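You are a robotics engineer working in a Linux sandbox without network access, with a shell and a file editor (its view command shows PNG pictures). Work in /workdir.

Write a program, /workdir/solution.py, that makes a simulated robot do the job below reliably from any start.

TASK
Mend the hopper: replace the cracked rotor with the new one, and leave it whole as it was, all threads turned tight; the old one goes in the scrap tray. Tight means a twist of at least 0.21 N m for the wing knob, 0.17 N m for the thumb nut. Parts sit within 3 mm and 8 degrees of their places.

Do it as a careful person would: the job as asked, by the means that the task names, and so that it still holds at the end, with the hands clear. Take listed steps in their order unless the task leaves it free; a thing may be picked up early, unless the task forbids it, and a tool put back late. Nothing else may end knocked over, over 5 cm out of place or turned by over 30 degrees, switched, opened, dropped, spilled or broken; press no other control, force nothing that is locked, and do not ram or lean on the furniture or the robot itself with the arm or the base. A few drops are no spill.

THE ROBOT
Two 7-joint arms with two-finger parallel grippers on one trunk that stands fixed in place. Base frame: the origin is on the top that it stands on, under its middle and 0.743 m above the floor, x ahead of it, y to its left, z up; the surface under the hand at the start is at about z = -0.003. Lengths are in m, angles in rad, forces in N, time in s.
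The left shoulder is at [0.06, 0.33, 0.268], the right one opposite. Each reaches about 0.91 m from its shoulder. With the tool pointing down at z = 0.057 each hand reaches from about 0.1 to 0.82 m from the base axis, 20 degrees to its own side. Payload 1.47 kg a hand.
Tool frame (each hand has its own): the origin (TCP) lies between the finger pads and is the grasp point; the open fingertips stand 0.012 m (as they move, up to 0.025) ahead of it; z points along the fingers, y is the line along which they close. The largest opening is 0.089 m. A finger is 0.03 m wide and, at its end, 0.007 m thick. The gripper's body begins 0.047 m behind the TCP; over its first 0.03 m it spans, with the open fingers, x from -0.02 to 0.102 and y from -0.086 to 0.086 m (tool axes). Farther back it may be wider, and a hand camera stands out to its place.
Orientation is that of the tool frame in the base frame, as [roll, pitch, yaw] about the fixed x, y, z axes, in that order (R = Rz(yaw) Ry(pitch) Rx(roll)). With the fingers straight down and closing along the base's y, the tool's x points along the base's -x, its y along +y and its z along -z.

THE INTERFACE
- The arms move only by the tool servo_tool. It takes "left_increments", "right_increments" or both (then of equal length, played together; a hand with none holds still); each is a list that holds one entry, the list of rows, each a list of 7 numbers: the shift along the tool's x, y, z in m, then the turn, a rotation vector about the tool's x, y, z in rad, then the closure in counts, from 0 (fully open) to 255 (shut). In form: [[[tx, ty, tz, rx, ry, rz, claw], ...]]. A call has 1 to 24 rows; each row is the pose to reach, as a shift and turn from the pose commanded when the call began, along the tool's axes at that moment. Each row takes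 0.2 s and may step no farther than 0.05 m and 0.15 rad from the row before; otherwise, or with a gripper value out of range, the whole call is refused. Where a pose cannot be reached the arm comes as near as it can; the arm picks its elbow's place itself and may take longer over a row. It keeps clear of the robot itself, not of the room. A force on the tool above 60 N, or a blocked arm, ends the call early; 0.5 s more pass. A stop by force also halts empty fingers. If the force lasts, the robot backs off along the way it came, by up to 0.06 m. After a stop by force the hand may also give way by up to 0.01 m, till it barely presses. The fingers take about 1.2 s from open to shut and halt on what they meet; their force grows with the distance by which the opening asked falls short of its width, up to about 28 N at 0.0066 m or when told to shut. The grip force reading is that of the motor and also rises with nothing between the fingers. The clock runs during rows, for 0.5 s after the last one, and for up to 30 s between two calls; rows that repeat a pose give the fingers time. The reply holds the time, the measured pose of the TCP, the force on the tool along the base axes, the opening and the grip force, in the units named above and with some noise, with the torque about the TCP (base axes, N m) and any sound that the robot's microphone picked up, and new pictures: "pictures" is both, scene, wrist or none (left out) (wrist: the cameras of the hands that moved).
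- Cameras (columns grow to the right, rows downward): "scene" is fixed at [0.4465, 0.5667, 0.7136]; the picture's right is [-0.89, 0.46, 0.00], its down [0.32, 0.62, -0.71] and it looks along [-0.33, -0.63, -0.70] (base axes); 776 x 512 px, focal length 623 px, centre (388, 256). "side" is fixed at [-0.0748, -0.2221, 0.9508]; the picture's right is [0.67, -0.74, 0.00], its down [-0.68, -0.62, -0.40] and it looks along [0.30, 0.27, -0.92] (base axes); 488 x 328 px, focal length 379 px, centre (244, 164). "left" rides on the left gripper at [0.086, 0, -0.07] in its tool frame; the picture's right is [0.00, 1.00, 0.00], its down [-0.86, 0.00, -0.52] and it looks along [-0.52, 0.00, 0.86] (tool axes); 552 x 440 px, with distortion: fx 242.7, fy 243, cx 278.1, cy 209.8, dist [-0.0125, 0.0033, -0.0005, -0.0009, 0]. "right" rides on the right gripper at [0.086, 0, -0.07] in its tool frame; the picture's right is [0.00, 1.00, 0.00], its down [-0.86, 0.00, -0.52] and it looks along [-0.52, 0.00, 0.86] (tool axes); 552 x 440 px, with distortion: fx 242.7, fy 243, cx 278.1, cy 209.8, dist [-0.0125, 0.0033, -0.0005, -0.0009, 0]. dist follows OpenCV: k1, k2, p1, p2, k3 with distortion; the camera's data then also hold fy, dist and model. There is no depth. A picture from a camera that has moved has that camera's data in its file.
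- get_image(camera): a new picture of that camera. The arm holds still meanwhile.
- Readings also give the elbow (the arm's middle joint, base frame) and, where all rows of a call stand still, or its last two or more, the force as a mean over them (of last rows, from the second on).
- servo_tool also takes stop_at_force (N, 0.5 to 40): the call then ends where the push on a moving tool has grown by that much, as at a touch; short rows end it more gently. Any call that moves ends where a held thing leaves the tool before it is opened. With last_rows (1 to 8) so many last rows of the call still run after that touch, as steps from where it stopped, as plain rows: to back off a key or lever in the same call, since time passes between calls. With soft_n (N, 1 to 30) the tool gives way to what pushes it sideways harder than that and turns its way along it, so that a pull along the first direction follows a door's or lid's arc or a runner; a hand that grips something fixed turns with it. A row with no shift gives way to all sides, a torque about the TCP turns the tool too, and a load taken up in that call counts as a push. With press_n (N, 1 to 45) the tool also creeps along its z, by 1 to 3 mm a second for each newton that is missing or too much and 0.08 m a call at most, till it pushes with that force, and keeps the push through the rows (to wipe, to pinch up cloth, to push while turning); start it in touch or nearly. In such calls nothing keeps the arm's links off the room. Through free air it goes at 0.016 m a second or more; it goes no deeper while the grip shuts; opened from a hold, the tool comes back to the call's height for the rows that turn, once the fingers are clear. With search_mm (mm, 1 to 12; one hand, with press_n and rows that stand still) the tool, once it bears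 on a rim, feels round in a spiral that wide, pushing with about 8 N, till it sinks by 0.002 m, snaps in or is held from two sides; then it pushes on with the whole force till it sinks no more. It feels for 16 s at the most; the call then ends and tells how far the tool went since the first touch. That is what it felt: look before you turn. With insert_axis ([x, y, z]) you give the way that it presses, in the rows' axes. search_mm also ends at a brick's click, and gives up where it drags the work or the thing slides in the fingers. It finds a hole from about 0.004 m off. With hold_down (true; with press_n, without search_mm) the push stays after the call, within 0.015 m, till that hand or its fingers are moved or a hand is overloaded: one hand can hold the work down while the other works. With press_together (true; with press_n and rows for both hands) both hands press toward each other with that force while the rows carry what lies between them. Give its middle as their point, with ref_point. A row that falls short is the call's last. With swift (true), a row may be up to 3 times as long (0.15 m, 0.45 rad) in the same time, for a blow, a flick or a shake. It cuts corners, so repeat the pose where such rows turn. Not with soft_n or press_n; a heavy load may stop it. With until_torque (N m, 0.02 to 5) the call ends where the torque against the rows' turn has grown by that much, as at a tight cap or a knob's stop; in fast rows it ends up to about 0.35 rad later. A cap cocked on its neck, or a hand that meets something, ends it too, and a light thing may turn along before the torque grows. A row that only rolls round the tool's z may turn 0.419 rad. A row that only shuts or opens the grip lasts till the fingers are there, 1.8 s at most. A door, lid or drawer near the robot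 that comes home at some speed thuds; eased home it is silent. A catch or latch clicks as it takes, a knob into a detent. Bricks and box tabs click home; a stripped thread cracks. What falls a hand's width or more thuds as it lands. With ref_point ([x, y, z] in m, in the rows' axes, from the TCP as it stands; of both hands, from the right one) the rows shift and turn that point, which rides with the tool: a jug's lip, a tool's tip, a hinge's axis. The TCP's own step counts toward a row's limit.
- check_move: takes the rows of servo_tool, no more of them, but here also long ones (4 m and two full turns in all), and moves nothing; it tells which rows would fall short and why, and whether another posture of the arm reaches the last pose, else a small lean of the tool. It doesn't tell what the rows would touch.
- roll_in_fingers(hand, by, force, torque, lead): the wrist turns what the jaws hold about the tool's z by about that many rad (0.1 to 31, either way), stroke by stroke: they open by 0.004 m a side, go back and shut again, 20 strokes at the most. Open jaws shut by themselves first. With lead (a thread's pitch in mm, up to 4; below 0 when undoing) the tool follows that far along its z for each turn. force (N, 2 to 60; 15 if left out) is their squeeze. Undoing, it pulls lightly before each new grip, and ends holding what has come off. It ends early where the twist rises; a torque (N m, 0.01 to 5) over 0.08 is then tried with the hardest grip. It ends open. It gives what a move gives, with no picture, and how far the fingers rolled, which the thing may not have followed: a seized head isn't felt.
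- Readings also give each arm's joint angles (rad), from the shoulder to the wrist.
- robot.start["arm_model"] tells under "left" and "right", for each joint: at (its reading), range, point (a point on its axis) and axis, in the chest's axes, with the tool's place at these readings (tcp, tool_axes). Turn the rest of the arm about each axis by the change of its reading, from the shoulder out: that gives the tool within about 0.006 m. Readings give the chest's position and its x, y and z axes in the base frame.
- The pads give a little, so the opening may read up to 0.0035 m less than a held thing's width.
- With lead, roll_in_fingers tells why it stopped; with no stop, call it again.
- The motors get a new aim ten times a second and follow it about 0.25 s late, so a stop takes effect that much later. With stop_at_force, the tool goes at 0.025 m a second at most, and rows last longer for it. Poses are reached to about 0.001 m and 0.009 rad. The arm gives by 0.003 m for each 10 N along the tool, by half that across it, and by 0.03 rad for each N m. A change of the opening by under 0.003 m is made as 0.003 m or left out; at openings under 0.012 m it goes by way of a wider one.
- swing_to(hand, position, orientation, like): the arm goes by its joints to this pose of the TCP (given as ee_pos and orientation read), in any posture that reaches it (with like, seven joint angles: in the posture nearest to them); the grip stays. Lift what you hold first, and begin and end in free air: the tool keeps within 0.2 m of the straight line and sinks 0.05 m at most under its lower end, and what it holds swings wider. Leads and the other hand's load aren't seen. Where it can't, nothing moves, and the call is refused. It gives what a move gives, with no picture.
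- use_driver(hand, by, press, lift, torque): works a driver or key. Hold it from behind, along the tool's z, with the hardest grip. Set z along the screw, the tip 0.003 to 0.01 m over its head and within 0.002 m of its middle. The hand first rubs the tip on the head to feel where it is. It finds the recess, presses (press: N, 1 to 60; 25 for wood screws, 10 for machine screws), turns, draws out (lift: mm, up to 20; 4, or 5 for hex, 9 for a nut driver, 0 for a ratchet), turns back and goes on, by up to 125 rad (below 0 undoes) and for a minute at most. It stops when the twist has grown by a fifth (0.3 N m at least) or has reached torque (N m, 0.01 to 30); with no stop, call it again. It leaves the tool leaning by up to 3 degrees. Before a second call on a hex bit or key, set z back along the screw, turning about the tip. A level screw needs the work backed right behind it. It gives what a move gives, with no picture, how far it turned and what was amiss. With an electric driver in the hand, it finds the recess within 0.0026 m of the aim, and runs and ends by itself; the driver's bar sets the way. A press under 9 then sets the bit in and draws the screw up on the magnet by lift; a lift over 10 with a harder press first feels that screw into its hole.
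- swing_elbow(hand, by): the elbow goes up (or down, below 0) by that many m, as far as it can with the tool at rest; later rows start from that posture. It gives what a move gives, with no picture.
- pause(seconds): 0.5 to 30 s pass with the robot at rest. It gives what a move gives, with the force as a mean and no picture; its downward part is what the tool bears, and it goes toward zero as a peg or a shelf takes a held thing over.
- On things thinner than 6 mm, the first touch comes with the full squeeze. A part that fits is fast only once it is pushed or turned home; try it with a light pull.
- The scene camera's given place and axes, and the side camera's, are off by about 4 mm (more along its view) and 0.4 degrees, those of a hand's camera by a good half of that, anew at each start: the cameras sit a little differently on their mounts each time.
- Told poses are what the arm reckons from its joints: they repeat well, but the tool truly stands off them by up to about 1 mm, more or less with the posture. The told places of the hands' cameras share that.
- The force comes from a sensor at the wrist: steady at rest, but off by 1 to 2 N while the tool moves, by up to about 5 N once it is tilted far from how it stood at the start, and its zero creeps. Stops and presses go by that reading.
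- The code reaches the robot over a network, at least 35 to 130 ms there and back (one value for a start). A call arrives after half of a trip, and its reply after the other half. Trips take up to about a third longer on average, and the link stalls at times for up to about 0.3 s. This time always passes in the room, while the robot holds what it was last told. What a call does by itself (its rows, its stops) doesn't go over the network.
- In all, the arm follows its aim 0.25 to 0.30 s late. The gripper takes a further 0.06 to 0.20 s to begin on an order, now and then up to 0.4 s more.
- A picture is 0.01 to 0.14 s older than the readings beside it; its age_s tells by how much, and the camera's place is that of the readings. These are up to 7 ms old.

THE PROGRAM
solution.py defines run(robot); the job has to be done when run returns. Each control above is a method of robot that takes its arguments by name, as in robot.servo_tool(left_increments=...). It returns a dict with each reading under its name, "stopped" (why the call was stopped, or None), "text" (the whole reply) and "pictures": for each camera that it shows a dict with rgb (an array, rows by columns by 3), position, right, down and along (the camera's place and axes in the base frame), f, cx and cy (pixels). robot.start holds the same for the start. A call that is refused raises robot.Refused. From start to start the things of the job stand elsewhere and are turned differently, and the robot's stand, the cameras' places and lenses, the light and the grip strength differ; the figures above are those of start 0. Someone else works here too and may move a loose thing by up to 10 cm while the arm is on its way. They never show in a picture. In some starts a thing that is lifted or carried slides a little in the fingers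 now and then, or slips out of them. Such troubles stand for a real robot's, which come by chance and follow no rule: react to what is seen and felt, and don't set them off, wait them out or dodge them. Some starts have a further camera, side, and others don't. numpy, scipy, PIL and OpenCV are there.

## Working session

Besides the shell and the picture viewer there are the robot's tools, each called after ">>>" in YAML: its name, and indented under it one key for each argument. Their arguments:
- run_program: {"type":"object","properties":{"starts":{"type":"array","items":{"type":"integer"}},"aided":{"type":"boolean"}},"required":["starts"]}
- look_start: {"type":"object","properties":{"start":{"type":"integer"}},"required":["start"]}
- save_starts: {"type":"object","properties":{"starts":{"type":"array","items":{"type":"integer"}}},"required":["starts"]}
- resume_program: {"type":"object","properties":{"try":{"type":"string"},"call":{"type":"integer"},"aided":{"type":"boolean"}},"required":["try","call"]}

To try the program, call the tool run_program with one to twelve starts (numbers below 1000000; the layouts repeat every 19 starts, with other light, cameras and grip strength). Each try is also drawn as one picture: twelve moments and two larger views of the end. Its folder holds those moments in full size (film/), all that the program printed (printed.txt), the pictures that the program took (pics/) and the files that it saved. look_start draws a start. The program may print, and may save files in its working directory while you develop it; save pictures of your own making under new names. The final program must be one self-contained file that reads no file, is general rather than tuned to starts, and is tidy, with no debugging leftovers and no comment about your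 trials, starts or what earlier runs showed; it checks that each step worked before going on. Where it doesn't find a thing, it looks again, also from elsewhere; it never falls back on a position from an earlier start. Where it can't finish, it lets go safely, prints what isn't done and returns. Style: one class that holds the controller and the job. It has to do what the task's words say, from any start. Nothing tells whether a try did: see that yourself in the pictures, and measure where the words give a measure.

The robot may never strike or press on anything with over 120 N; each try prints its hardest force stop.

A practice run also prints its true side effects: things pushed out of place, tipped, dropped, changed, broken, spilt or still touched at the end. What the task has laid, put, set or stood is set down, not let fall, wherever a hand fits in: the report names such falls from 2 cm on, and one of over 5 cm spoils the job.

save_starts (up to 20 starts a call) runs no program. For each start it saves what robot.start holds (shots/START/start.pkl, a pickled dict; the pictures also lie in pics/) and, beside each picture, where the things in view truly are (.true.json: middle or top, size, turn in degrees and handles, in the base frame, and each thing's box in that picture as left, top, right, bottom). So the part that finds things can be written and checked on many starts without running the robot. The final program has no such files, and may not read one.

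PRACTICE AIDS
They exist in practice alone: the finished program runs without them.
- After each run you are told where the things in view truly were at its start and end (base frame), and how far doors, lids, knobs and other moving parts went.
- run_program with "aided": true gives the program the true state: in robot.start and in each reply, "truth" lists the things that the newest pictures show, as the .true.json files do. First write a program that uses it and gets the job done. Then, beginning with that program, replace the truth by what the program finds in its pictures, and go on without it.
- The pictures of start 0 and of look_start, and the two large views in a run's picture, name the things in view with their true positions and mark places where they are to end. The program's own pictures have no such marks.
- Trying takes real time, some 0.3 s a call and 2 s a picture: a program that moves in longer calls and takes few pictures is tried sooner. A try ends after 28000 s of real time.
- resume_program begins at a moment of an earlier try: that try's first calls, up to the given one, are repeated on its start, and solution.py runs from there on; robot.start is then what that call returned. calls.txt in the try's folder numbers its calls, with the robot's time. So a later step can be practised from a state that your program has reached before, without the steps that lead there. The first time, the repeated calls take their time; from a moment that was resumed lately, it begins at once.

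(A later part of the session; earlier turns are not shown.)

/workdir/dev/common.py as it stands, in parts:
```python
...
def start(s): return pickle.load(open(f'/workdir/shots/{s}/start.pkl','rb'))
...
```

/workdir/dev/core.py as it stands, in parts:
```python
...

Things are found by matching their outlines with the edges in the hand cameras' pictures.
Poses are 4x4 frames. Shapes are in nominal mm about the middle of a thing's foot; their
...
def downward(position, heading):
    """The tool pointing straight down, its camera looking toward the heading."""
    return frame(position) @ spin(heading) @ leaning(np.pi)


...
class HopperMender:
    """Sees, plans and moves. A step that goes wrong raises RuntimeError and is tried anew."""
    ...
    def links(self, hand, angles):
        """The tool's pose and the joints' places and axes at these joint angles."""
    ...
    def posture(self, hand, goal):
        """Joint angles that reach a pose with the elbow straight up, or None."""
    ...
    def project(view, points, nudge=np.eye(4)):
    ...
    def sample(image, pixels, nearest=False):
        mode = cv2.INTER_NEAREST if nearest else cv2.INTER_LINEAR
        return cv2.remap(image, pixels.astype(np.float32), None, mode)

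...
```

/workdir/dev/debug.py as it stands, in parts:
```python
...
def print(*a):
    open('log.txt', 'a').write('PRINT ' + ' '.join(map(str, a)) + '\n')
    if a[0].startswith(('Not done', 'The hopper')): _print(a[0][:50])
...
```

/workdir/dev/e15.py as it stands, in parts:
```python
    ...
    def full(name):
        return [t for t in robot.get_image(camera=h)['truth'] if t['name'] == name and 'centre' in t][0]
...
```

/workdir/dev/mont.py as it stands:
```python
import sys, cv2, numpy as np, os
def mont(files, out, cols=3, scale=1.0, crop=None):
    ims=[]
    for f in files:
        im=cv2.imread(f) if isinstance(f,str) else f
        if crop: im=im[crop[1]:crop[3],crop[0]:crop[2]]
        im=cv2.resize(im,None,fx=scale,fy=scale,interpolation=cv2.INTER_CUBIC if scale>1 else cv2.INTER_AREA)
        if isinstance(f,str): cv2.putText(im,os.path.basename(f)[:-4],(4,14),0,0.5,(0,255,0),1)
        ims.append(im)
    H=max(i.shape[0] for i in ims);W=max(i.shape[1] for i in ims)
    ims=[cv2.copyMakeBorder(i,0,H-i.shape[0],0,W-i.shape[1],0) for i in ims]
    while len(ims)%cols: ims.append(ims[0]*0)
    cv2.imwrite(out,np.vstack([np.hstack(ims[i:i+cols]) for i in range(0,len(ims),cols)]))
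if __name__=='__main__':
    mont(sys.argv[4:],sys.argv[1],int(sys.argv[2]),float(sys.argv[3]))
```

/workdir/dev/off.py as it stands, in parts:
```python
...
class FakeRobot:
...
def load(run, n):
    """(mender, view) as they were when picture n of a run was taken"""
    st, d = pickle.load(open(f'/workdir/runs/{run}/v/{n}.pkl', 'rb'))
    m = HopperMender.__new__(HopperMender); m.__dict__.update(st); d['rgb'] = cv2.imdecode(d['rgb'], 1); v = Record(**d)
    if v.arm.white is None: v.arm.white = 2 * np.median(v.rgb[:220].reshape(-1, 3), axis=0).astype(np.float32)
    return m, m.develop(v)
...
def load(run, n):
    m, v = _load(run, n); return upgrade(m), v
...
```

```bash
cd /workdir; cat dev/off.py dev/sv.py dev/py; python - <<'E'
import pickle,numpy as np
s=pickle.load(open('shots/0/start.pkl','rb'))
m=s['arm_model']['right']
for k in m: print(k,np.round(m[k],3).tolist())
E
```

```text
"""offline helpers"""
import sys; sys.path.insert(0,'/workdir/dev')
import pickle, glob, time
from core import *
from common import truth, start
from mont import mont
class FakeRobot:
    class Refused(Exception): pass
    def __init__(s, st): s.start = start(st)
def old_view(m, p):
    h = p['cam']; cam = frame(p['position']); cam[:3,:3] = np.transpose([p['right'], p['down'], p['along']]); r = p['prev']
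    return Record(rgb=p['rgb'], camera=cam, focal=(p['f'], p['fy']), centre=(p['cx'], p['cy']), lens=p['dist'], arm=m.arms[h],
                  tool=frame(r[h+'_ee_pos'], Rotation.from_euler('xyz', r[h+'_orientation']).as_rotvec()), gap=r[h+'_finger_gap'])
def yaw(T): return np.degrees(np.arctan2(T[1,0], T[0,0]))
def draw(m, things, v, k=2, crop=None, text=''):
    im = cv2.resize((255 * (v.rgb[:, :, ::-1] / 255.) ** 0.7).astype(np.uint8), None, fx=k, fy=k, interpolation=cv2.INTER_CUBIC)
    for t in things:
        if t.pose is None: continue
        M = m.match([t], v, 2); uv = M.edges - M.miss[:, None] * M.across
        for p, w, s, o in zip(uv, M.weights, M.seen, M.miss):
            if s: cv2.circle(im, tuple(((p + .5) * k - .5).round().astype(int)), 1, (0, 255, 0) if w > 0 and abs(o) < .9 else (0, 0, 255), -1)
    if crop: im = im[int(crop[1]*k):int(crop[3]*k), int(crop[0]*k):int(crop[2]*k)].copy()
    cv2.putText(im, text, (3, 14), 0, 0.5, (0, 255, 255), 1)
    return im
def load(run, n):
    """(mender, view) as they were when picture n of a run was taken"""
    st, d = pickle.load(open(f'/workdir/runs/{run}/v/{n}.pkl', 'rb'))
    m = HopperMender.__new__(HopperMender); m.__dict__.update(st); d['rgb'] = cv2.imdecode(d['rgb'], 1); v = Record(**d)
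    if v.arm.white is None: v.arm.white = 2 * np.median(v.rgb[:220].reshape(-1, 3), axis=0).astype(np.float32)
    return m, m.develop(v)
def upgrade(m):
    """give an old state the present models"""
    new = {t.name: t for t in (make_base(), make_bowl(), make_knob(), make_nut(1), make_rotor('cracked rotor'), make_rotor('new rotor'))}
    for t in m.things:
        n = new.get(t.name) or make_tray(*abs(t.outline[:, :2]).max(0), t.outline[0, 5])
        for k, x in n.__dict__.items():
            if k not in t.__dict__ or k in ('outline', 'solids', 'lumps', 'width', 'tip_height', 'grips'): setattr(t, k, x)
    return m
_load = load
def load(run, n):
    m, v = _load(run, n); return upgrade(m), v
def showmap(m, text=''):
    im = np.dstack([(m.room > 0) * 200, (m.tall_room > 0) * 200, m.bare * 200]).astype(np.uint8)[::-1, ::-1].copy()
    for t in m.things:
        c = (np.array(MAP_CELLS) - (t.pose[:2, 3] - MAP_CORNER) / MAP_STEP)[::-1]; cv2.circle(im, tuple(c.astype(int)), int(m.radius(t) / MAP_STEP), (0, 0, 255))
    im = cv2.resize(im, None, fx=1.8, fy=1.8); cv2.putText(im, text, (3, 14), 0, 0.5, (0, 255, 255), 1); return im
"""sv.py run n1,n2,.. [k] [crop] : show views with the state's outlines"""
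from off import *
k = float(sys.argv[3]) if len(sys.argv) > 3 else 1
crop = eval(sys.argv[4]) if len(sys.argv) > 4 else None
ims = []
for n in sys.argv[2].split(','):
    run = sys.argv[1]
    if ':' in n: s, n = n.split(':'); run = run.split('start')[0] + 'start' + s
    m, v = load(run, n); ims.append(draw(m, m.things, v, k, crop, f'{run} v{n}'))
mont(ims, '/tmp/m.png', min(len(ims), max(1, 1700 // ims[0].shape[1])))
#!/bin/bash
cd /workdir/dev; PYTHONPATH=$PYTHONPATH:/workdir/dev python "$@"
at [1.029, -0.457, -0.385, 2.195, -0.169, 1.377, -2.428]
range [[-3.054, 3.054], [-2.025, 2.059], [-3.054, 3.054], [-0.052, 3.159], [-3.054, 3.054], [-1.658, 3.107], [-3.054, 3.054]]
point [[0.06, -0.33, 0.0], [0.06, -0.33, 0.0], [-0.007, -0.441, 0.263], [0.033, -0.414, 0.284], [0.307, -0.194, 0.293], [0.307, -0.194, 0.293], [0.364, -0.144, 0.196]]
axis [[0.0, 0.0, 1.0], [-0.857, 0.516, 0.0], [-0.228, -0.378, 0.897], [-0.62, 0.767, 0.166], [0.742, 0.642, -0.193], [-0.654, 0.756, 0.0], [-0.0, 0.0, -1.0]]Traceback (most recent call last):
  File "<stdin>", line 4, in <module>
    return _wrapfunc(a, 'round', decimals=decimals, out=out)
    return _wrapit(obj, method, *args, **kwds)
    result = getattr(arr, method)(*args, **kwds)
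numpy._core._exceptions._UFuncOutputCastingError: Cannot cast ufunc 'multiply' output from dtype('float64') to dtype('bool') with casting rule 'same_kind'
```

```bash
cd /workdir; cat > /tmp/a.py <<'E'
from off import *
ims=[]
for s in range(19):
    st=start(s); im=st['pictures']['scene']['rgb'][:,:,::-1].copy(); im=cv2.resize(im,(388,256),interpolation=cv2.INTER_AREA); cv2.putText(im,str(s),(3,18),0,0.7,(0,255,255),2); ims.append(im)
mont(ims,'/tmp/m.png',5)
m=HopperMender(FakeRobot(13))
for p,h in (((0.309,-0.105,0.276),172),((0.310,-0.1335,0.283),173),((0.305,-0.143,0.28),57),((0.28,-0.33,0.55),180)):
    a=m.posture('right',downward(p,np.radians(h))); print(p,a.round(2),m.links('right',a)[1][3].round(3))
for s in range(19):
    st=start(s); print(s,st['right_elbow'],st['left_elbow'],end=' | ')
E
dev/py /tmp/a.py
```

```text
(0.309, -0.105, 0.276) [ 0.73 -0.49  0.    2.36  0.    1.27  0.87] [-0.007 -0.391  0.552]
(0.31, -0.1335, 0.283) [ 0.67 -0.55  0.    2.39  0.    1.3   0.79] [-0.026 -0.397  0.545]
(0.305, -0.143, 0.28) [ 0.65 -0.59  0.    2.42  0.    1.31  2.8 ] [-0.034 -0.402  0.541]
(0.28, -0.33, 0.55) [-0.   -0.53  0.    1.53  0.    2.14  0.  ] [-0.043 -0.33   0.547]
0 [0.033, -0.4141, 0.5519] [0.027, 0.3712, 0.561] | 1 [0.12, -0.3009, 0.558] [0.0191, 0.4131, 0.551] | 2 [0.138, -0.277, 0.55] [-0.0041, 0.493, 0.509] | 3 [0.2031, -0.2699, 0.522] [0.0302, 0.2781, 0.5598] | 4 [0.044, -0.3681, 0.5631] [0.0882, 0.5261, 0.49] | 5 [0.0581, -0.3321, 0.5659] [0.0499, 0.2451, 0.553] | 6 [0.0291, -0.433, 0.5461] [0.076, 0.3371, 0.565] | 7 [0.2119, -0.2761, 0.518] [0.045, 0.5349, 0.4841] | 8 [0.008, -0.4911, 0.513] [0.055, 0.3299, 0.5661] | 9 [0.1389, -0.2791, 0.5497] [0.073, 0.2961, 0.5628] | 10 [0.073, -0.3791, 0.561] [0.074, 0.424, 0.5501] | 11 [0.1201, -0.289, 0.5569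] [0.0641, 0.5299, 0.4879] | 12 [0.0901, -0.31, 0.5638] [0.073, 0.26, 0.5569] | 13 [0.1809, -0.2541, 0.529] [-0.022, 0.197, 0.5212] | 14 [0.133, -0.281, 0.5531] [0.0109, 0.262, 0.5539] | 15 [0.0791, -0.3238, 0.5651] [0.0052, 0.485, 0.516] | 16 [0.0151, -0.193, 0.5278] [0.0772, 0.3238, 0.5651] | 17 [0.039, -0.557, 0.4598] [0.071, 0.317, 0.565] | 18 [0.05, -0.342, 0.565] [0.0341, 0.2282, 0.5472] | 
```

View /tmp/m.png

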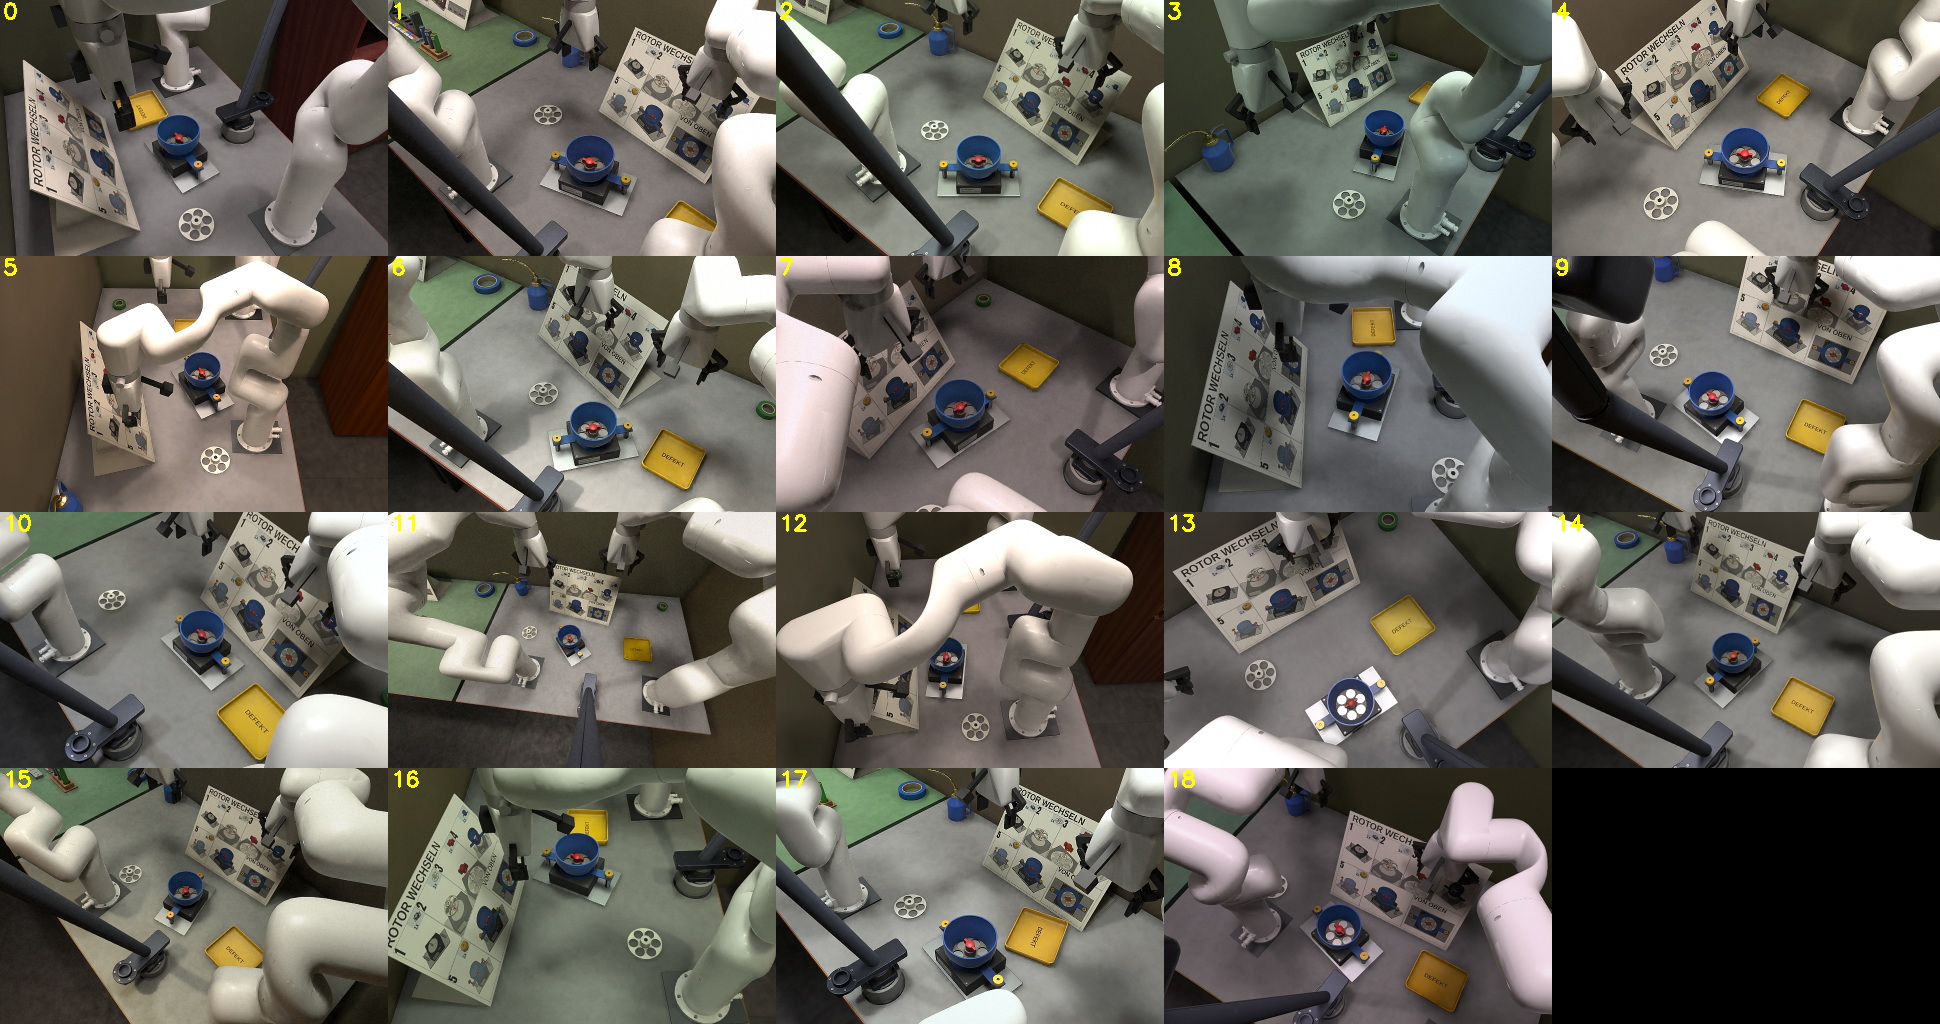

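```bash
cd /workdir; grep -n -A42 "== fit the new rotor" runs/029_start102/log.txt | cut -c1-330 | head -60
```

```text
297:== fit the new rotor (call 331)
298- plan new rotor right score -36 head 172 lean 14
299- plan new rotor left score 12 head -173 lean 26
300-  #332 735s set_gap l [339.9,-182.4,110.1] y-23 F[-0.7,-0.1,0.0] Tz-0.01 g45.6/0.1  
301-  #333 736s swing l [339.8,-181.6,141.7] y-23 F[-0.5,0.0,0.0] Tz-0.01 g45.6/0.0  
302-  #334 739s swing l [216.0,376.2,140.6] y-173 F[-0.5,-0.1,-0.4] Tz-0.02 g45.6/0.1  
303-  #335 740s swing l [215.9,376.2,88.6] y-173 F[-0.5,0.1,-1.0] Tz0.0 g45.6/0.0  
304- v29 locate new rotor err [-0.5,-0.2,-0.3] 0.2d tilt 0/0 moved 0.4 q[0.95]
305-  #339 744s reach_for l [200.5,373.8,57.0] y-173 F[-0.5,-0.1,-0.3] Tz-0.02 g45.6/0.0  
306-  #340 746s reach_for l [186.1,372.1,25.3] y-172 F[-0.3,-0.2,-0.2] Tz-0.01 g45.6/0.1  
307- v30 locate new rotor err [-1.1,-0.5,-0.3] 0.3d tilt 0/0 moved 0.7 q[0.67, 0.67, 0.28, 0.28, 0.09, 0.07]
308-  #343 748s settle l [185.8,371.4,25.2] y-173 F[-0.5,0.2,-0.4] Tz0.01 g45.6/0.0  
309-  #344 749s settle l [184.9,371.9,25.2] y-173 F[-0.7,-0.1,-0.7] Tz-0.01 g45.6/0.1  
310-  #345 750s set_gap l [185.1,372.0,25.4] y-172 F[-0.4,-0.1,-0.6] Tz-0.02 g28.9/27.9  
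311-  #346 753s take l [184.8,371.3,64.1] y-172 F[-0.3,0.0,-1.3] Tz-0.04 g28.5/28.0 SR 2: force 
312-  #347 754s take l [184.5,371.4,64.5] y-172 F[-0.6,0.0,-1.2] Tz-0.04 g28.5/27.8 SR 1: force 
313-  #348 755s take l [184.6,371.7,64.6] y-172 F[-0.8,0.0,-0.8] Tz-0.01 g28.5/27.4 SR 1: force 
314-  #349 757s take l [185.5,371.8,26.2] y-172 F[-0.8,-0.2,0.5] Tz0.0 g28.5/27.4  
315-!! TROUBLE the new rotor does not come away
316-PRINT Trying to fit the new rotor: the new rotor does not come away
317-  #350 759s set_gap l [185.9,371.8,25.4] y-172 F[-0.6,-0.1,-0.5] Tz-0.01 g45.6/0.0  
318-  #351 761s withdraw l [185.6,371.8,181.3] y-172 F[-0.6,0.1,-0.8] Tz-0.01 g45.6/0.2  
319-  #352 762s set_gap l [185.7,371.9,181.0] y-172 F[-0.8,0.1,-0.6] Tz-0.01 g45.6/0.1  
320-  #353 763s withdraw l [185.7,371.8,181.0] y-172 F[-0.6,-0.2,-0.7] Tz-0.03 g45.6/0.0  
321- plan new rotor right score -36 head 173 lean 14
322- plan new rotor left score 13 head -172 lean 26
323-  #354 765s set_gap l [185.7,371.8,181.0] y-172 F[-0.6,-0.1,-0.7] Tz-0.02 g45.6/0.0  
324-  #356 766s glide l [216.8,375.7,181.3] y-172 F[-0.8,0.2,-0.4] Tz0.0 g45.6/0.0  
325-  #357 768s glide l [215.7,375.2,88.8] y-172 F[-0.9,0.1,-0.3] Tz-0.01 g45.6/0.0  
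326- v31 locate new rotor err [0.9,-0.4,0.8] -0.2d tilt 0/0 moved 1.5 q[0.94]
327-  #361 771s reach_for l [202.7,373.6,58.5] y-173 F[-0.5,0.3,-0.3] Tz0.01 g45.6/0.1  
328-  #362 774s reach_for l [187.0,371.9,26.5] y-173 F[-0.8,0.2,-0.4] Tz0.0 g45.6/0.0  
329- v32 locate new rotor err [0.6,-0.6,0.8] -0.2d tilt 0/0 moved 0.4 q[0.89]
330-  #365 776s set_gap l [186.8,371.4,26.6] y-173 F[-0.6,0.2,-0.4] Tz0.0 g28.9/28.1  
331-  #366 779s take l [187.5,371.5,64.9] y-173 F[-0.7,0.2,-0.8] Tz0.0 g28.9/28.1 SR 2: force 
332-  #367 780s take l [187.3,372.0,66.6] y-173 F[-0.7,0.0,-0.7] Tz0.01 g28.5/27.9 SR 1: force 
333-  #368 781s take l [187.2,371.6,68.6] y-173 F[-0.8,-0.1,-1.1] Tz-0.01 g28.5/27.5 SR 1: force 
334-  #369 783s take l [187.4,371.7,27.9] y-173 F[-0.6,-0.1,3.8] Tz0.02 g28.5/27.5  
335-!! TROUBLE the new rotor does not come away
336-PRINT Trying to fit the new rotor: the new rotor does not come away
337-  #370 785s set_gap l [187.2,371.7,27.7] y-173 F[-0.7,0.1,-0.2] Tz-0.01 g46.4/0.0  
338-  #371 787s withdraw l [186.6,370.8,180.4] y-173 F[-0.8,0.0,-0.5] Tz-0.01 g46.4/0.1  
339-  #372 788s set_gap l [186.7,370.8,180.2] y-173 F[-0.6,-0.2,-0.7] Tz-0.02 g46.4/0.0  
```

```bash
cd /workdir; grep -n -B4 -A3 "#356 " runs/029_start103/log.txt | cut -c1-420 | head -12;  echo; grep -n -B3 -A14 "swing_to refused" runs/029_start104/log.txt | cut -c1-330 | head -20; echo; grep -n -B5 -A3 "#112 " runs/029_start107/log.txt | cut -c1-400 | head -12
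```

```text
318-== fit the new rotor (call 354)
319- plan new rotor right score -35 head 163 lean 14
320- plan new rotor left score 4 head 58 lean 26
321-  #355 774s set_gap l [214.8,-270.6,111.2] y151 F[0.7,-1.0,0.3] Tz-0.01 g44.4/0.0  
322:  #356 777s swing l [214.4,-269.3,377.8] y151 F[0.8,-1.1,0.3] Tz0.0 g44.4/0.1  !! ['left hand out of reach,approached as far as the arm can: row 10 (row 10: the arm is stretched; short by 0.031 m and 0.0 rad)']
323-!! TROUBLE the arm fell short
324-PRINT Trying to fit the new rotor: the arm fell short
325-  #357 778s set_gap l [214.5,-269.2,377.7] y151 F[0.7,-1.2,0.4] Tz0.0 g44.4/0.0  

849-== see that the cracked rotor is still in the tray (call 942)
850-  #943 2057s set_gap l [147.6,20.9,163.6] y61 F[0.0,-0.6,-0.2] Tz0.01 g88.8/0.1  
851-  !! check left hand would fall short: row 2, 3 (row 2: the arm would meet the other arm; short by 0.022 m and 0.227 rad; no clear posture reaches the last pose from here; it does with the tool turned by [-0.367, -0.367, 0.0] rad about the base axes)
852:  !! swing_to refused: it found no way there; nothing moved
853-  #946 2058s travel l [146.7,21.1,248.5] y61 F[0.3,-0.4,-0.6] Tz0.01 g88.8/0.0  
854-  #947 2060s travel l [230.5,20.6,247.0] y61 F[0.0,-0.3,-0.4] Tz0.0 g88.8/0.1  
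855-  #948 2063s swing l [229.6,-182.9,279.5] y180 F[0.2,-0.2,-0.3] Tz0.0 g88.8/0.1  
856-  #949 2065s travel l [125.7,-181.9,281.2] y180 F[0.3,-0.3,-0.5] Tz0.0 g88.8/0.0  !! ['left hand out of reach,approached as far as the arm can: row 6 (row 6: the arm would meet the other arm; short by 0.003 m and 0.0 rad)']
857-  #950 2066s travel l [125.7,-182.7,280.4] y180 F[0.4,-0.2,-0.2] Tz0.0 g88.8/0.0  !! ['left hand out of reach,approached as far as the arm can: row 1 (row 1: the arm would meet the other arm; short by 0.004 m and 0.0 rad)']
858- v79 locate cracked rotor err [0.4,-0.8,-0.3] -0.2d tilt 0/0 moved 0.4 q[0.84]
859- v80 locate scrap tray err [-0.3,0.1,-0.4] 0.2d tilt 0/0 moved 0.7 q[1.0]
860-PRINT The hopper is mended.
861-== move the hand clear (call 954)
862-  #955 2071s swing l [280.0,330.1,549.8] y-180 F[0.3,-0.2,-0.1] Tz0.01 g88.8/0.1  
863-END []

88-  #103 240s set_gap l [328.9,213.7,184.0] y-77 F[0.4,0.7,-0.5] Tz0.01 g88.8/0.0  
89-  #105 241s glide l [320.9,227.4,184.1] y-60 F[0.2,0.3,-0.7] Tz-0.02 g88.8/0.0  
90-  #106 242s glide l [320.5,227.9,138.7] y-60 F[0.2,0.1,-0.1] Tz-0.01 g88.8/0.0  
91-  #109 244s set_gap l [320.5,228.0,138.9] y-60 F[0.1,0.0,-0.2] Tz-0.01 g88.8/0.1  
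92-  #111 247s glide l [321.0,227.9,289.0] y-60 F[0.0,0.1,-0.5] Tz-0.02 g88.8/0.0  
93:  #112 251s glide l [318.8,232.1,287.9] y65 F[0.3,0.4,0.3] Tz-0.04 g88.8/0.0  !! ["left hand out of reach,approached as far as the arm can: row 17 (row 17: the arm would meet the robot's body; short by 0.001 m and 0.157 rad)"]
94-  #113 252s glide l [318.6,231.9,288.1] y64 F[0.2,0.5,0.1] Tz-0.03 g88.8/0.1  !! ["left hand out of reach,approached as far as the arm can: row 1 (row 1: the arm would meet the robot's body; short by 0.019 m and 0.122 rad)"]
95-  #114 253s set_gap l [318.5,231.9,288.1] y64 F[0.4,0.2,-0.3] Tz-0.04 g88.8/0.1  
96-  !! check left hand would fall short: row 3 (row 3: the arm would meet the robot's body; short by 0.084 m and 0.0 rad; another posture of the arm reaches the last pose)
```

```bash
cd /workdir; sed -n 341,392p runs/029_start102/log.txt | cut -c1-290 | sed 's/left hand out of reach,approached as far as the arm can//' | grep -v set_gap
```

```text
 plan new rotor right score -35 head 172 lean 15
 plan new rotor left score 14 head -173 lean 26
  #376 793s glide l [217.2,374.7,180.4] y-173 F[-0.9,-0.3,-0.5] Tz-0.02 g46.4/0.0  
  #377 794s glide l [217.4,374.3,90.8] y-173 F[-1.0,-0.2,-0.8] Tz-0.02 g46.4/0.2  
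 v33 locate new rotor err [2.5,0.7,2.1] -0.3d tilt 0/0 moved 1.8 q[0.68, 0.68, 0.16, 0.3, 0.29, 0.22]
  #381 798s reach_for l [204.8,371.8,59.0] y-176 F[-0.7,0.1,-0.6] Tz0.01 g46.4/0.1  
  #382 800s reach_for l [188.8,371.7,28.0] y-176 F[-0.7,0.2,-0.6] Tz0.0 g46.4/0.0  
 v34 locate !! FAILED new rotor err [2.5,0.7,2.1] -0.3d tilt 0/0 moved 0.0 q[0.41, 0.4, 0.07, 0.29, 0.14, 0.31]
  #385 802s settle l [188.8,371.8,27.4] y-176 F[-0.6,0.0,-0.6] Tz-0.01 g46.4/0.0  
  #386 803s settle l [189.6,371.1,28.1] y-176 F[-0.8,0.1,-0.7] Tz0.0 g46.4/0.0  
  #388 807s take l [188.8,371.6,71.9] y-176 F[-0.7,0.0,-0.9] Tz-0.01 g28.5/27.6 SR 2: force 
  #389 808s take l [189.9,371.4,76.7] y-176 F[-0.3,0.7,-0.9] Tz-0.02 g28.5/27.8  
  #390 812s swing l [190.3,371.4,416.4] y-176 F[-1.0,-0.1,-0.9] Tz-0.02 g28.5/27.6  
  #391 815s swing l [313.7,393.3,415.7] y45 F[-1.0,0.1,0.2] Tz-0.07 g28.5/27.9  
  #392 819s swing l [311.6,395.2,75.7] y45 F[-1.1,0.2,-0.5] Tz-0.07 g28.1/27.4  
 v35 held new rotor err [1.4,-1.1,-0.1] 19.3d tilt 10/11 slid [2.1, -1.2, 0.9] q0.29/0.81/256
  #395 825s touch_down l [311.6,394.7,73.6] y44 F[-1.2,0.2,0.1] Tz-0.06 g28.1/28.2  !! [": row 1 (row 1: the arm would meet the robot's body; short by 0.01 m and 0.087 rad)"]
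  #396 826s touch_down l [311.4,394.7,72.9] y44 F[-0.8,0.2,0.1] Tz-0.06 g28.1/28.1  !! [": row 3 (row 3: the arm would meet the robot's body; short by 0.004 m and 0.017 rad)"]
  #397 827s touch_down l [311.4,394.7,72.9] y44 F[-1.1,0.1,-0.1] Tz-0.07 g28.1/28.1  !! [": row 2 (row 2: the arm would meet the robot's body; short by 0.004 m and 0.017 rad)"]
  #398 828s touch_down l [311.4,394.7,72.9] y44 F[-1.0,0.1,0.1] Tz-0.06 g28.1/27.8  !! [": row 2 (row 2: the arm would meet the robot's body; short by 0.004 m and 0.017 rad)"]
  #399 829s touch_down l [311.4,394.7,72.9] y44 F[-1.1,0.1,-0.3] Tz-0.06 g28.1/27.9  !! [": row 2 (row 2: the arm would meet the robot's body; short by 0.004 m and 0.017 rad)"]
!! TROUBLE the arm fell short
PRINT Trying to fit the new rotor: the arm fell short
  #400 831s withdraw l [310.0,394.4,180.9] y44 F[-1.0,-0.1,-0.2] Tz-0.05 g28.1/28.0  
  #402 833s glide l [312.9,388.5,180.2] y61 F[-1.4,0.3,-0.7] Tz-0.13 g28.1/27.8  
  #403 835s glide l [311.5,389.0,75.4] y61 F[-1.4,-0.1,-0.3] Tz-0.11 g28.1/28.0  
 v36 held new rotor err [-0.0,0.1,0.7] 0.1d tilt 2/2 slid [0.1, 1.9, 0.1] q0.36/0.73/56
  #406 839s touch_down l [317.8,386.1,37.7] y80 F[-1.5,0.4,-1.0] Tz-0.16 g28.1/27.8  
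  #407 842s touch_down l [317.8,385.7,26.3] y80 F[-1.6,-0.1,-0.1] Tz-0.14 g28.1/27.6 SR 8: force 
  #409 844s release l [316.6,385.8,106.5] y80 F[-1.5,0.0,-1.0] Tz-0.14 g45.6/0.0  
 v37 locate new rotor err [-0.6,-0.3,-0.3] 0.1d tilt 0/0 moved 0.5 q[0.96]
  #413 848s withdraw l [316.9,385.5,181.2] y80 F[-1.5,0.3,-0.6] Tz-0.15 g45.6/0.0  
 plan new rotor left score 29 head 75 lean 0
  #416 851s glide l [321.1,400.0,181.0] y75 F[-0.5,-0.1,-0.2] Tz0.0 g45.6/0.0  
  #417 852s glide l [319.8,400.1,93.6] y75 F[-0.9,0.4,0.1] Tz-0.02 g45.6/0.0  
 v38 locate new rotor err [-0.3,0.2,-0.3] 0.1d tilt 0/0 moved 0.5 q[0.99]
  #421 856s reach_for l [321.2,400.2,58.5] y75 F[-0.6,0.1,0.2] Tz0.01 g45.6/0.1  
  #422 858s reach_for l [320.9,400.5,24.1] y75 F[-0.6,0.2,0.2] Tz0.0 g45.6/0.0  
 v39 locate new rotor err [-0.4,0.1,-0.3] -0.0d tilt 0/0 moved 0.2 q[0.84]
  #426 863s take l [321.2,400.4,73.1] y75 F[-0.5,0.0,-0.7] Tz0.0 g28.9/28.1  
  #428 865s glide l [320.4,399.6,140.9] y75 F[-0.6,0.3,-0.6] Tz-0.01 g28.9/27.6  
  #429 868s glide l [330.1,131.7,140.1] y39 F[-0.6,0.3,-0.4] Tz0.01 g28.9/27.7  
 v40 held new rotor err [0.4,-0.2,-0.5] 0.4d tilt 0/0 slid [0.3, -0.2, -0.0] q0.76/0.91/56
 v40 locate hopper err [-0.4,0.0,-0.7] 0.4d tilt 0/0 moved 0.5 q[1.0]
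  #433 872s insert l [330.4,131.6,120.9] y39 F[-0.8,-0.1,-0.1] Tz-0.01 g28.9/27.6  
  #434 873s insert l [329.9,131.4,103.6] y39 F[-0.5,0.2,-0.3] Tz0.0 g28.9/27.9  
```

```bash
cd /workdir; cat > /tmp/a.py <<'E'
from off import *
import os
ims=[]
for s in range(100,112):
    run=f'029_start{s}'
    m,v=load(run,8); _,v=load(run,2); _,v3=load(run,3)
    cells=np.moveaxis(np.mgrid[0.8:-0.1:-0.0025,0.0:-0.9:-0.0025],0,-1)
    px=m.project(v3,np.dstack([cells,np.full(cells.shape[:2],m.table)]))
    im=(255*(m.sample(v3.rgb,px)[:,:,::-1]/255.)**0.6).astype(np.uint8).copy()
    for y in (0.4,0.5,0.6,0.7): cv2.line(im,(int(y/0.0025),0),(int(y/0.0025),360),(0,0,255),1)
    cv2.putText(im,f'{s} L{s%19}',(3,18),0,0.6,(0,255,255),1); ims.append(im[:,100:340].copy() if 0 else im)
mont(ims,'/tmp/m.png',4)
E
dev/py /tmp/a.py
```

```text
(no output)
```

View /tmp/m.png

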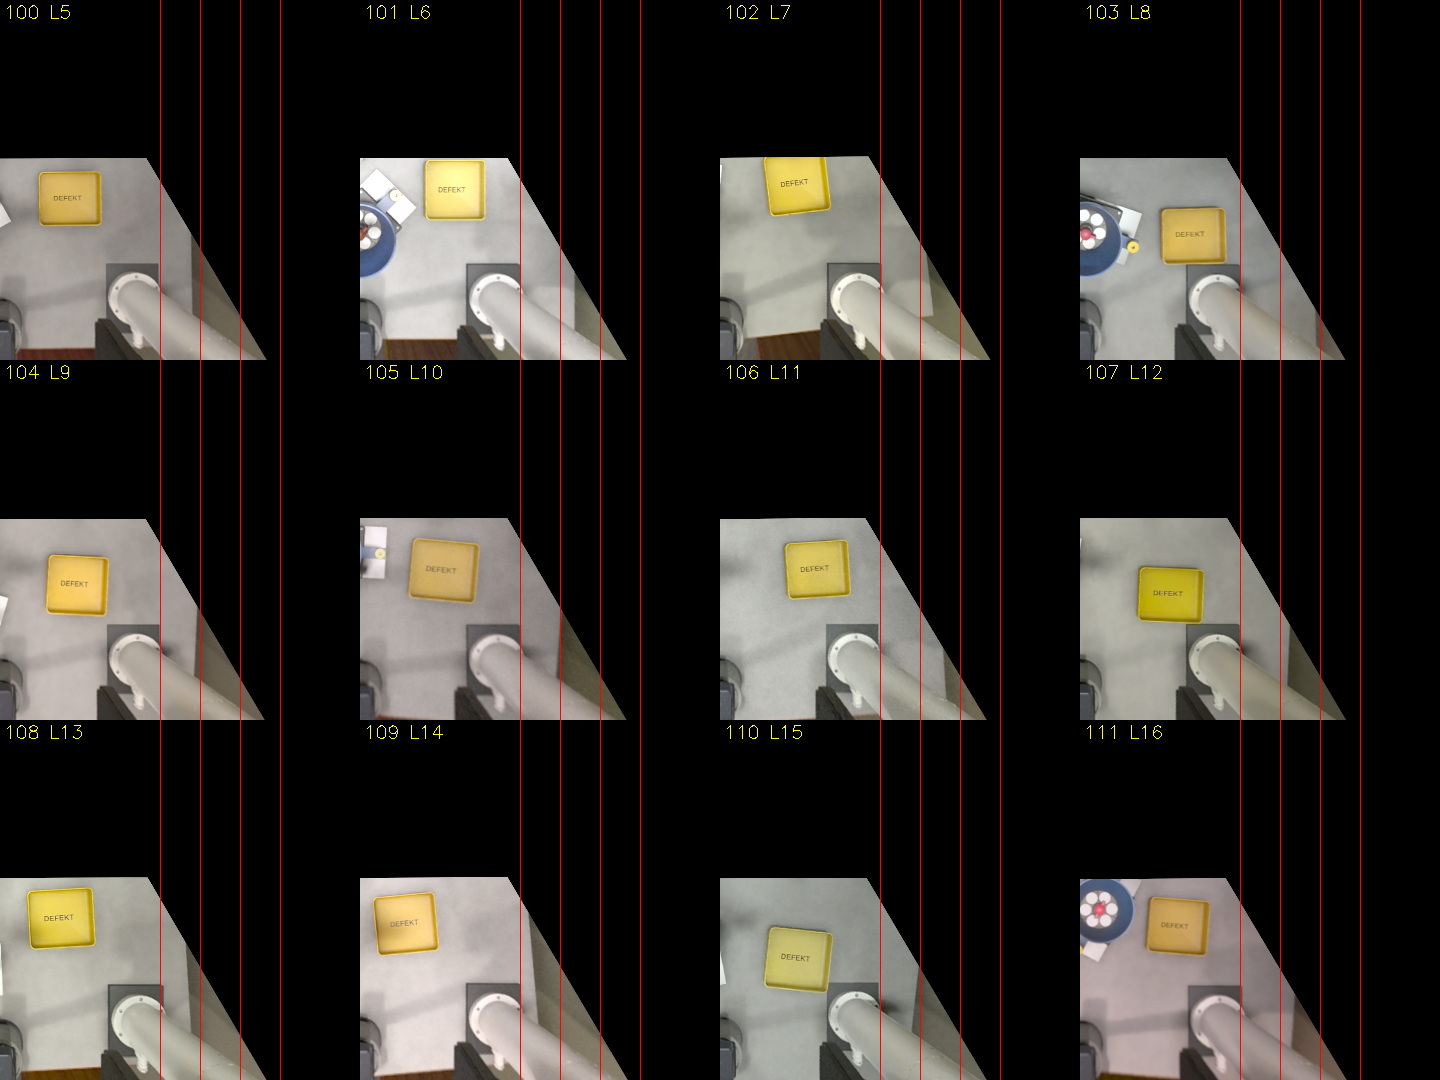

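```bash
cd /workdir; f=runs/029_start107/log.txt; sed -n 76,84p $f | cut -c1-170; grep -n -E "examine|TROUBLE|twists|plan |== " $f | sed -n 3,32p | cut -c1-230
```

```text
  #94 228s is_fast l [329.4,214.3,85.0] y-77 F[0.5,-0.2,-0.3] Tz0.01 g23.2/18.1  
  #95 229s is_fast l [329.4,214.2,85.9] y-77 F[0.1,0.0,-0.2] Tz0.01 g23.2/17.9  
  #96 230s is_fast l [329.3,214.3,87.0] y-77 F[0.2,0.0,-0.7] Tz0.0 g23.2/18.1  
  #97 231s set_gap l [329.3,214.2,86.9] y-77 F[0.2,0.2,-0.8] Tz0.0 g23.2/26.8  
  #98 233s take l [329.0,213.6,119.2] y-77 F[-0.1,0.4,-0.6] Tz0.01 g0.0/1.6 SR 1: the held thing left the tool 
!! TROUBLE the thumb nut slipped out of the fingers
PRINT Trying to take off the thumb nut: the thumb nut slipped out of the fingers
  #99 234s set_gap l [329.2,213.6,119.3] y-77 F[-0.2,0.4,-0.7] Tz0.01 g41.7/0.0  
  #100 236s withdraw l [329.1,213.6,184.8] y-77 F[0.5,0.1,-0.3] Tz0.01 g41.7/0.1  
22: plan thumb nut left score 30 head -100 lean 0
40: twists 1 3 2 -2 -0 -0 -1
81:!! TROUBLE the thumb nut slipped out of the fingers
101: v10-12 examine [329. 214.  59.] thumb nut err [0.2,0.8,-0.2] -0.2d tilt 0/0 q0.8 seated 1 astray 0 5s
102: plan thumb nut left score 29 head -100 lean 0
180: twists 23 14 8 13 15 8 18 30 23 17 10 15 14 9 17 28 24 16 8 10 16 6 16 30 25 16 10 14 15 9 20 29 21 14 8 14 15 6 21 29 22 15 11 15 14 5 19 30 21 15 8 16 15 6 19 31 24 16 9 16
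181:!! TROUBLE the thumb nut does not come loose
187: plan thumb nut left score 30 head -100 lean 0
263: twists 23 17 9 17 15 7 21 31 19 16 8 17 15 8 19 32 23 17 10 15 16 7 21 31 20 18 10 15 15 10 18 31 19 17 9 17 15 7 20 31 23 16 10 16 19 8 21 32 25 19 11 16 16 11 20 31 26 17 11 15
264:!! TROUBLE the thumb nut does not come loose
270: plan thumb nut left score 30 head -100 lean 0
349: twists 20 16 6 16 16 7 20 26 22 15 8 15 14 7 18 29 22 16 8 15 16 9 18 27 20 14 9 13 14 7 18 30 21 16 9 14 15 7 18 28 21 16 8 13 12 6 17 30 21 16 8 15 15 10 19 27 22 13 8 13
350:!! TROUBLE the thumb nut does not come loose
356: plan thumb nut left score 30 head -100 lean 0
434: twists 24 15 7 16 15 7 21 30 22 16 9 15 15 9 18 26 21 15 9 16 15 6 19 30 21 16 6 17 14 6 19 30 22 15 10 14 15 8 21 31 22 16 8 15 13 6 19 28 20 16 8 17 15 8 17 30 23 16 8 16
435:!! TROUBLE the thumb nut does not come loose
441: plan thumb nut left score 30 head -100 lean 0
475: twists 24 17 10 14 17 9 15 30 23 18 11 14 16 10 19 31 1 1 -0 -0 1 -0
493:== take off the thumb nut (call 519)
494: plan thumb nut left score 29 head 80 lean 0
518: twists 3 1 -1 -2 -0 -0 -1
566:== take off the bowl (call 598)
567: plan bowl left score 30 head 80 lean 0
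586:== take off the wing knob (call 622)
587: plan wing knob left score 30 head 80 lean 0
609: twists 18 11 9 23 27 17 14 6 3 3 4 2 3
649:== put the cracked rotor in the scrap tray (call 688)
650: plan cracked rotor left score 30 head -159 lean 0
674:== fit the new rotor (call 717)
675: plan new rotor left score 24 head -55 lean 14
```

```bash
cd /workdir; f=runs/029_start107/log.txt; sed -n 28,42p $f | cut -c1-130; echo ...; sed -n 64,76p $f | cut -c1-130; echo ...; sed -n 108,128p $f | cut -c1-130; echo ...; sed -n 462,484p $f | cut -c1-130
```

```text
  #46 66s reach_for l [328.0,215.0,112.0] y-100 F[-0.5,-0.3,0.1] Tz0.01 g42.0/0.0  
  #47 68s reach_for l [328.2,214.0,76.5] y-101 F[-0.1,0.3,-0.6] Tz0.01 g42.0/0.0  
 v9 locate thumb nut err [0.5,-0.0,-0.8] -0.2d tilt 0/0 moved 0.4 q[0.61, 0.05, 0.64, 0.0, 0.09, 0.06, 0.74, 0.84]
  #50 72s set_gap l [328.4,213.8,76.9] y-101 F[-0.3,0.1,-0.2] Tz0.09 g23.5/28.2  
  #51 72s wrench l [328.5,213.9,76.9] y-95 F[-1.2,-2.6,-0.3] Tz0.0 g23.5/27.6  
  #52 73s wrench l [328.5,213.9,76.9] y-89 F[-4.0,-1.8,2.0] Tz-0.02 g23.5/28.0  
  #53 74s wrench l [328.6,213.9,76.9] y-83 F[-3.0,-2.9,0.5] Tz-0.01 g23.5/27.4  
  #54 75s wrench l [328.6,213.9,77.0] y-77 F[-3.2,-2.5,0.3] Tz0.03 g23.5/27.5  
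  #55 78s regrip l [328.6,214.3,76.8] y-124 F[-1.4,0.5,0.3] Tz0.0 g22.7/28.1  
  #56 79s wrench l [328.6,214.3,76.9] y-118 F[-0.7,0.3,-0.4] Tz0.01 g22.7/27.7  
  #57 80s wrench l [328.6,214.3,76.9] y-113 F[-0.1,0.1,-0.6] Tz0.01 g22.7/28.0  
  #58 80s wrench l [328.6,214.3,76.9] y-107 F[-0.2,0.0,-0.2] Tz0.02 g22.7/26.8  
 twists 1 3 2 -2 -0 -0 -1
  #59 82s unscrew l [328.5,214.3,77.0] y-77 F[-0.1,-0.7,-0.4] Tz0.02 g22.7/27.9  
  #60 92s regrip l [328.4,214.5,77.6] y-124 F[0.3,0.0,-0.1] Tz0.02 g23.2/16.1  
...
  #82 208s regrip l [328.5,214.2,82.2] y-124 F[-1.9,2.8,1.1] Tz0.01 g23.5/16.3  
  #83 209s strokes l [328.3,214.3,82.3] y-77 F[-2.3,2.9,1.4] Tz-0.02 g23.5/16.5  
  #84 210s is_fast l [328.3,214.3,82.3] y-77 F[-0.9,2.5,-0.2] Tz0.01 g23.5/16.3  
  #85 211s is_fast l [328.3,214.3,82.3] y-77 F[-1.4,2.6,-0.2] Tz0.0 g23.5/16.4  
  #86 212s is_fast l [328.8,214.3,82.3] y-77 F[-2.4,0.2,-2.2] Tz-0.01 g23.5/16.0  
  #87 213s is_fast l [328.8,214.4,82.3] y-77 F[0.7,0.4,-4.9] Tz0.03 g23.5/16.0  
  #88 213s is_fast l [328.7,214.4,82.3] y-77 F[-0.1,0.7,-2.2] Tz0.03 g23.5/16.1  
  #89 224s regrip l [329.1,213.8,84.2] y-124 F[-1.2,0.8,2.7] Tz0.02 g23.2/18.1  
  #90 225s strokes l [329.4,214.2,84.2] y-77 F[-0.2,-0.1,2.3] Tz0.01 g23.2/18.4  
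  #91 226s is_fast l [329.3,214.3,84.2] y-77 F[0.3,0.1,0.4] Tz0.01 g23.2/18.6  
  #92 226s is_fast l [329.3,214.3,84.2] y-77 F[0.1,0.6,-0.4] Tz0.01 g23.2/18.3  
  #93 227s is_fast l [329.3,214.3,85.0] y-77 F[0.7,0.1,-0.5] Tz0.01 g23.2/18.2  
  #94 228s is_fast l [329.4,214.3,85.0] y-77 F[0.5,-0.2,-0.3] Tz0.01 g23.2/18.1  
...
  #132 284s reach_for l [328.8,214.5,83.1] y-100 F[0.2,0.0,-0.6] Tz0.02 g41.7/0.2  
 v14 locate thumb nut err [0.1,0.9,-0.2] -0.1d tilt 0/0 moved 0.2 q[0.64, 0.64, 0.08, 0.04, 0.07, 0.13, 0.81, 0.52]
  #135 288s settle l [329.6,215.0,82.3] y-100 F[0.5,0.0,-0.8] Tz0.02 g41.7/0.1  
  #136 289s settle l [328.8,214.5,82.2] y-100 F[0.4,0.3,-0.7] Tz0.01 g41.7/0.0  
  #137 290s set_gap l [328.8,214.6,82.2] y-100 F[0.6,0.5,-0.8] Tz0.01 g23.5/27.7  
  #138 291s wrench l [328.8,214.1,82.2] y-95 F[0.5,-1.4,-0.6] Tz-0.22 g23.5/28.0  
  #139 292s wrench l [328.8,214.8,82.2] y-89 F[0.1,0.5,0.5] Tz-0.13 g23.5/28.0  
  #140 293s wrench l [328.8,214.6,82.2] y-83 F[0.0,-0.4,-0.2] Tz-0.07 g23.2/28.2  
  #141 293s wrench l [328.8,214.5,82.2] y-78 F[0.1,-0.5,-0.4] Tz-0.12 g22.7/28.0  
  #142 296s regrip l [328.9,214.8,83.5] y-124 F[0.0,0.4,0.0] Tz-0.02 g23.5/27.3  
  #143 297s wrench l [328.8,214.6,83.4] y-118 F[0.0,0.6,0.0] Tz-0.14 g23.5/27.7  
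  #144 298s wrench l [328.7,214.6,83.4] y-112 F[-0.1,0.6,0.1] Tz-0.07 g23.2/27.4  
  #145 299s wrench l [328.7,214.0,83.4] y-106 F[-0.2,-0.2,-0.4] Tz-0.17 g22.7/27.4  
  #146 300s wrench l [328.8,214.2,83.4] y-101 F[0.8,0.0,-0.2] Tz-0.29 g23.2/27.3  
  #147 301s wrench l [328.7,214.0,83.4] y-95 F[-0.2,-0.5,-0.4] Tz-0.22 g23.5/27.8  
  #148 302s wrench l [328.7,214.0,83.3] y-89 F[0.0,0.0,-0.2] Tz-0.16 g23.5/27.9  
  #149 302s wrench l [328.7,214.0,83.3] y-84 F[2.5,-1.2,-0.4] Tz-0.09 g23.2/28.0  
  #150 303s wrench l [328.7,214.3,83.3] y-78 F[0.3,0.1,-0.7] Tz-0.14 g22.7/27.8  
  #151 306s regrip l [328.9,214.7,82.4] y-124 F[0.0,-0.1,-0.4] Tz-0.02 g23.5/27.6  
  #152 307s wrench l [328.8,214.5,82.3] y-118 F[-0.3,0.0,-0.3] Tz-0.13 g23.5/28.3  
  #153 308s wrench l [328.8,214.6,82.3] y-112 F[-0.3,0.2,0.0] Tz-0.08 g23.2/28.1  
...
  #487 659s wrench l [327.8,214.3,82.4] y-78 F[-2.3,-0.2,0.1] Tz-0.14 g22.7/27.8  
  #488 662s regrip l [328.3,215.3,83.0] y-123 F[-1.6,0.5,-0.1] Tz-0.04 g23.5/28.3  
  #489 663s wrench l [328.4,215.4,82.9] y-118 F[-2.1,2.7,0.4] Tz-0.16 g23.5/27.5  
  #490 664s wrench l [328.3,215.5,82.8] y-112 F[-3.1,2.2,0.7] Tz-0.1 g23.2/27.1  
  #491 664s wrench l [328.2,215.4,82.7] y-107 F[-2.6,1.0,0.7] Tz-0.19 g22.7/27.4  
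  #492 665s wrench l [328.1,215.0,82.6] y-101 F[-2.5,1.8,0.6] Tz-0.31 g23.2/28.0  
  #493 667s wrench l [327.9,214.9,83.6] y-94 F[0.0,0.0,-0.4] Tz-0.01 g23.5/28.4  
  #494 669s wrench l [328.1,215.0,83.6] y-89 F[-0.3,-0.4,-0.6] Tz-0.01 g23.5/27.6  
  #495 669s wrench l [328.1,215.1,83.3] y-83 F[0.0,-0.3,-0.4] Tz0.0 g23.5/27.5  
  #496 670s wrench l [328.1,214.5,82.7] y-77 F[-2.5,1.1,1.7] Tz0.0 g23.5/28.2  
  #497 673s regrip l [328.2,215.3,82.9] y-124 F[-0.6,-0.4,-0.6] Tz0.0 g23.2/27.3  
  #498 674s wrench l [328.1,215.4,82.9] y-118 F[-0.4,-0.5,-0.3] Tz-0.01 g23.2/27.5  
  #499 675s wrench l [328.2,215.1,82.9] y-112 F[-1.0,0.0,0.2] Tz0.0 g23.2/28.0  
 twists 24 17 10 14 17 9 15 30 23 18 11 14 16 10 19 31 1 1 -0 -0 1 -0
  #500 676s unscrew l [327.9,215.1,82.9] y-76 F[-1.9,0.6,1.1] Tz0.01 g23.2/27.8  
  #501 677s is_fast l [327.9,214.9,83.9] y-76 F[-0.8,0.6,-0.2] Tz0.0 g23.2/27.6  
  #502 678s is_fast l [327.9,214.9,83.9] y-76 F[-0.4,0.4,-0.3] Tz0.0 g23.2/27.6  
  #503 678s is_fast l [327.9,214.9,84.7] y-76 F[-0.5,0.0,-0.3] Tz0.0 g23.2/27.8  
  #504 679s is_fast l [328.0,215.1,85.5] y-76 F[-0.1,0.0,-0.8] Tz0.0 g23.2/27.5  
  #505 680s is_fast l [328.0,215.0,85.4] y-76 F[-0.1,-0.2,-1.0] Tz0.0 g23.2/27.9  
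  #506 681s is_fast l [327.7,215.0,86.3] y-76 F[0.5,0.2,-0.5] Tz0.0 g23.2/28.4  
  #507 682s set_gap l [327.7,215.0,86.2] y-76 F[0.3,0.3,-0.6] Tz0.0 g23.2/27.7  
  #508 684s take l [327.9,214.9,118.4] y-76 F[-0.1,-0.6,-0.8] Tz0.0 g23.2/28.3  
```

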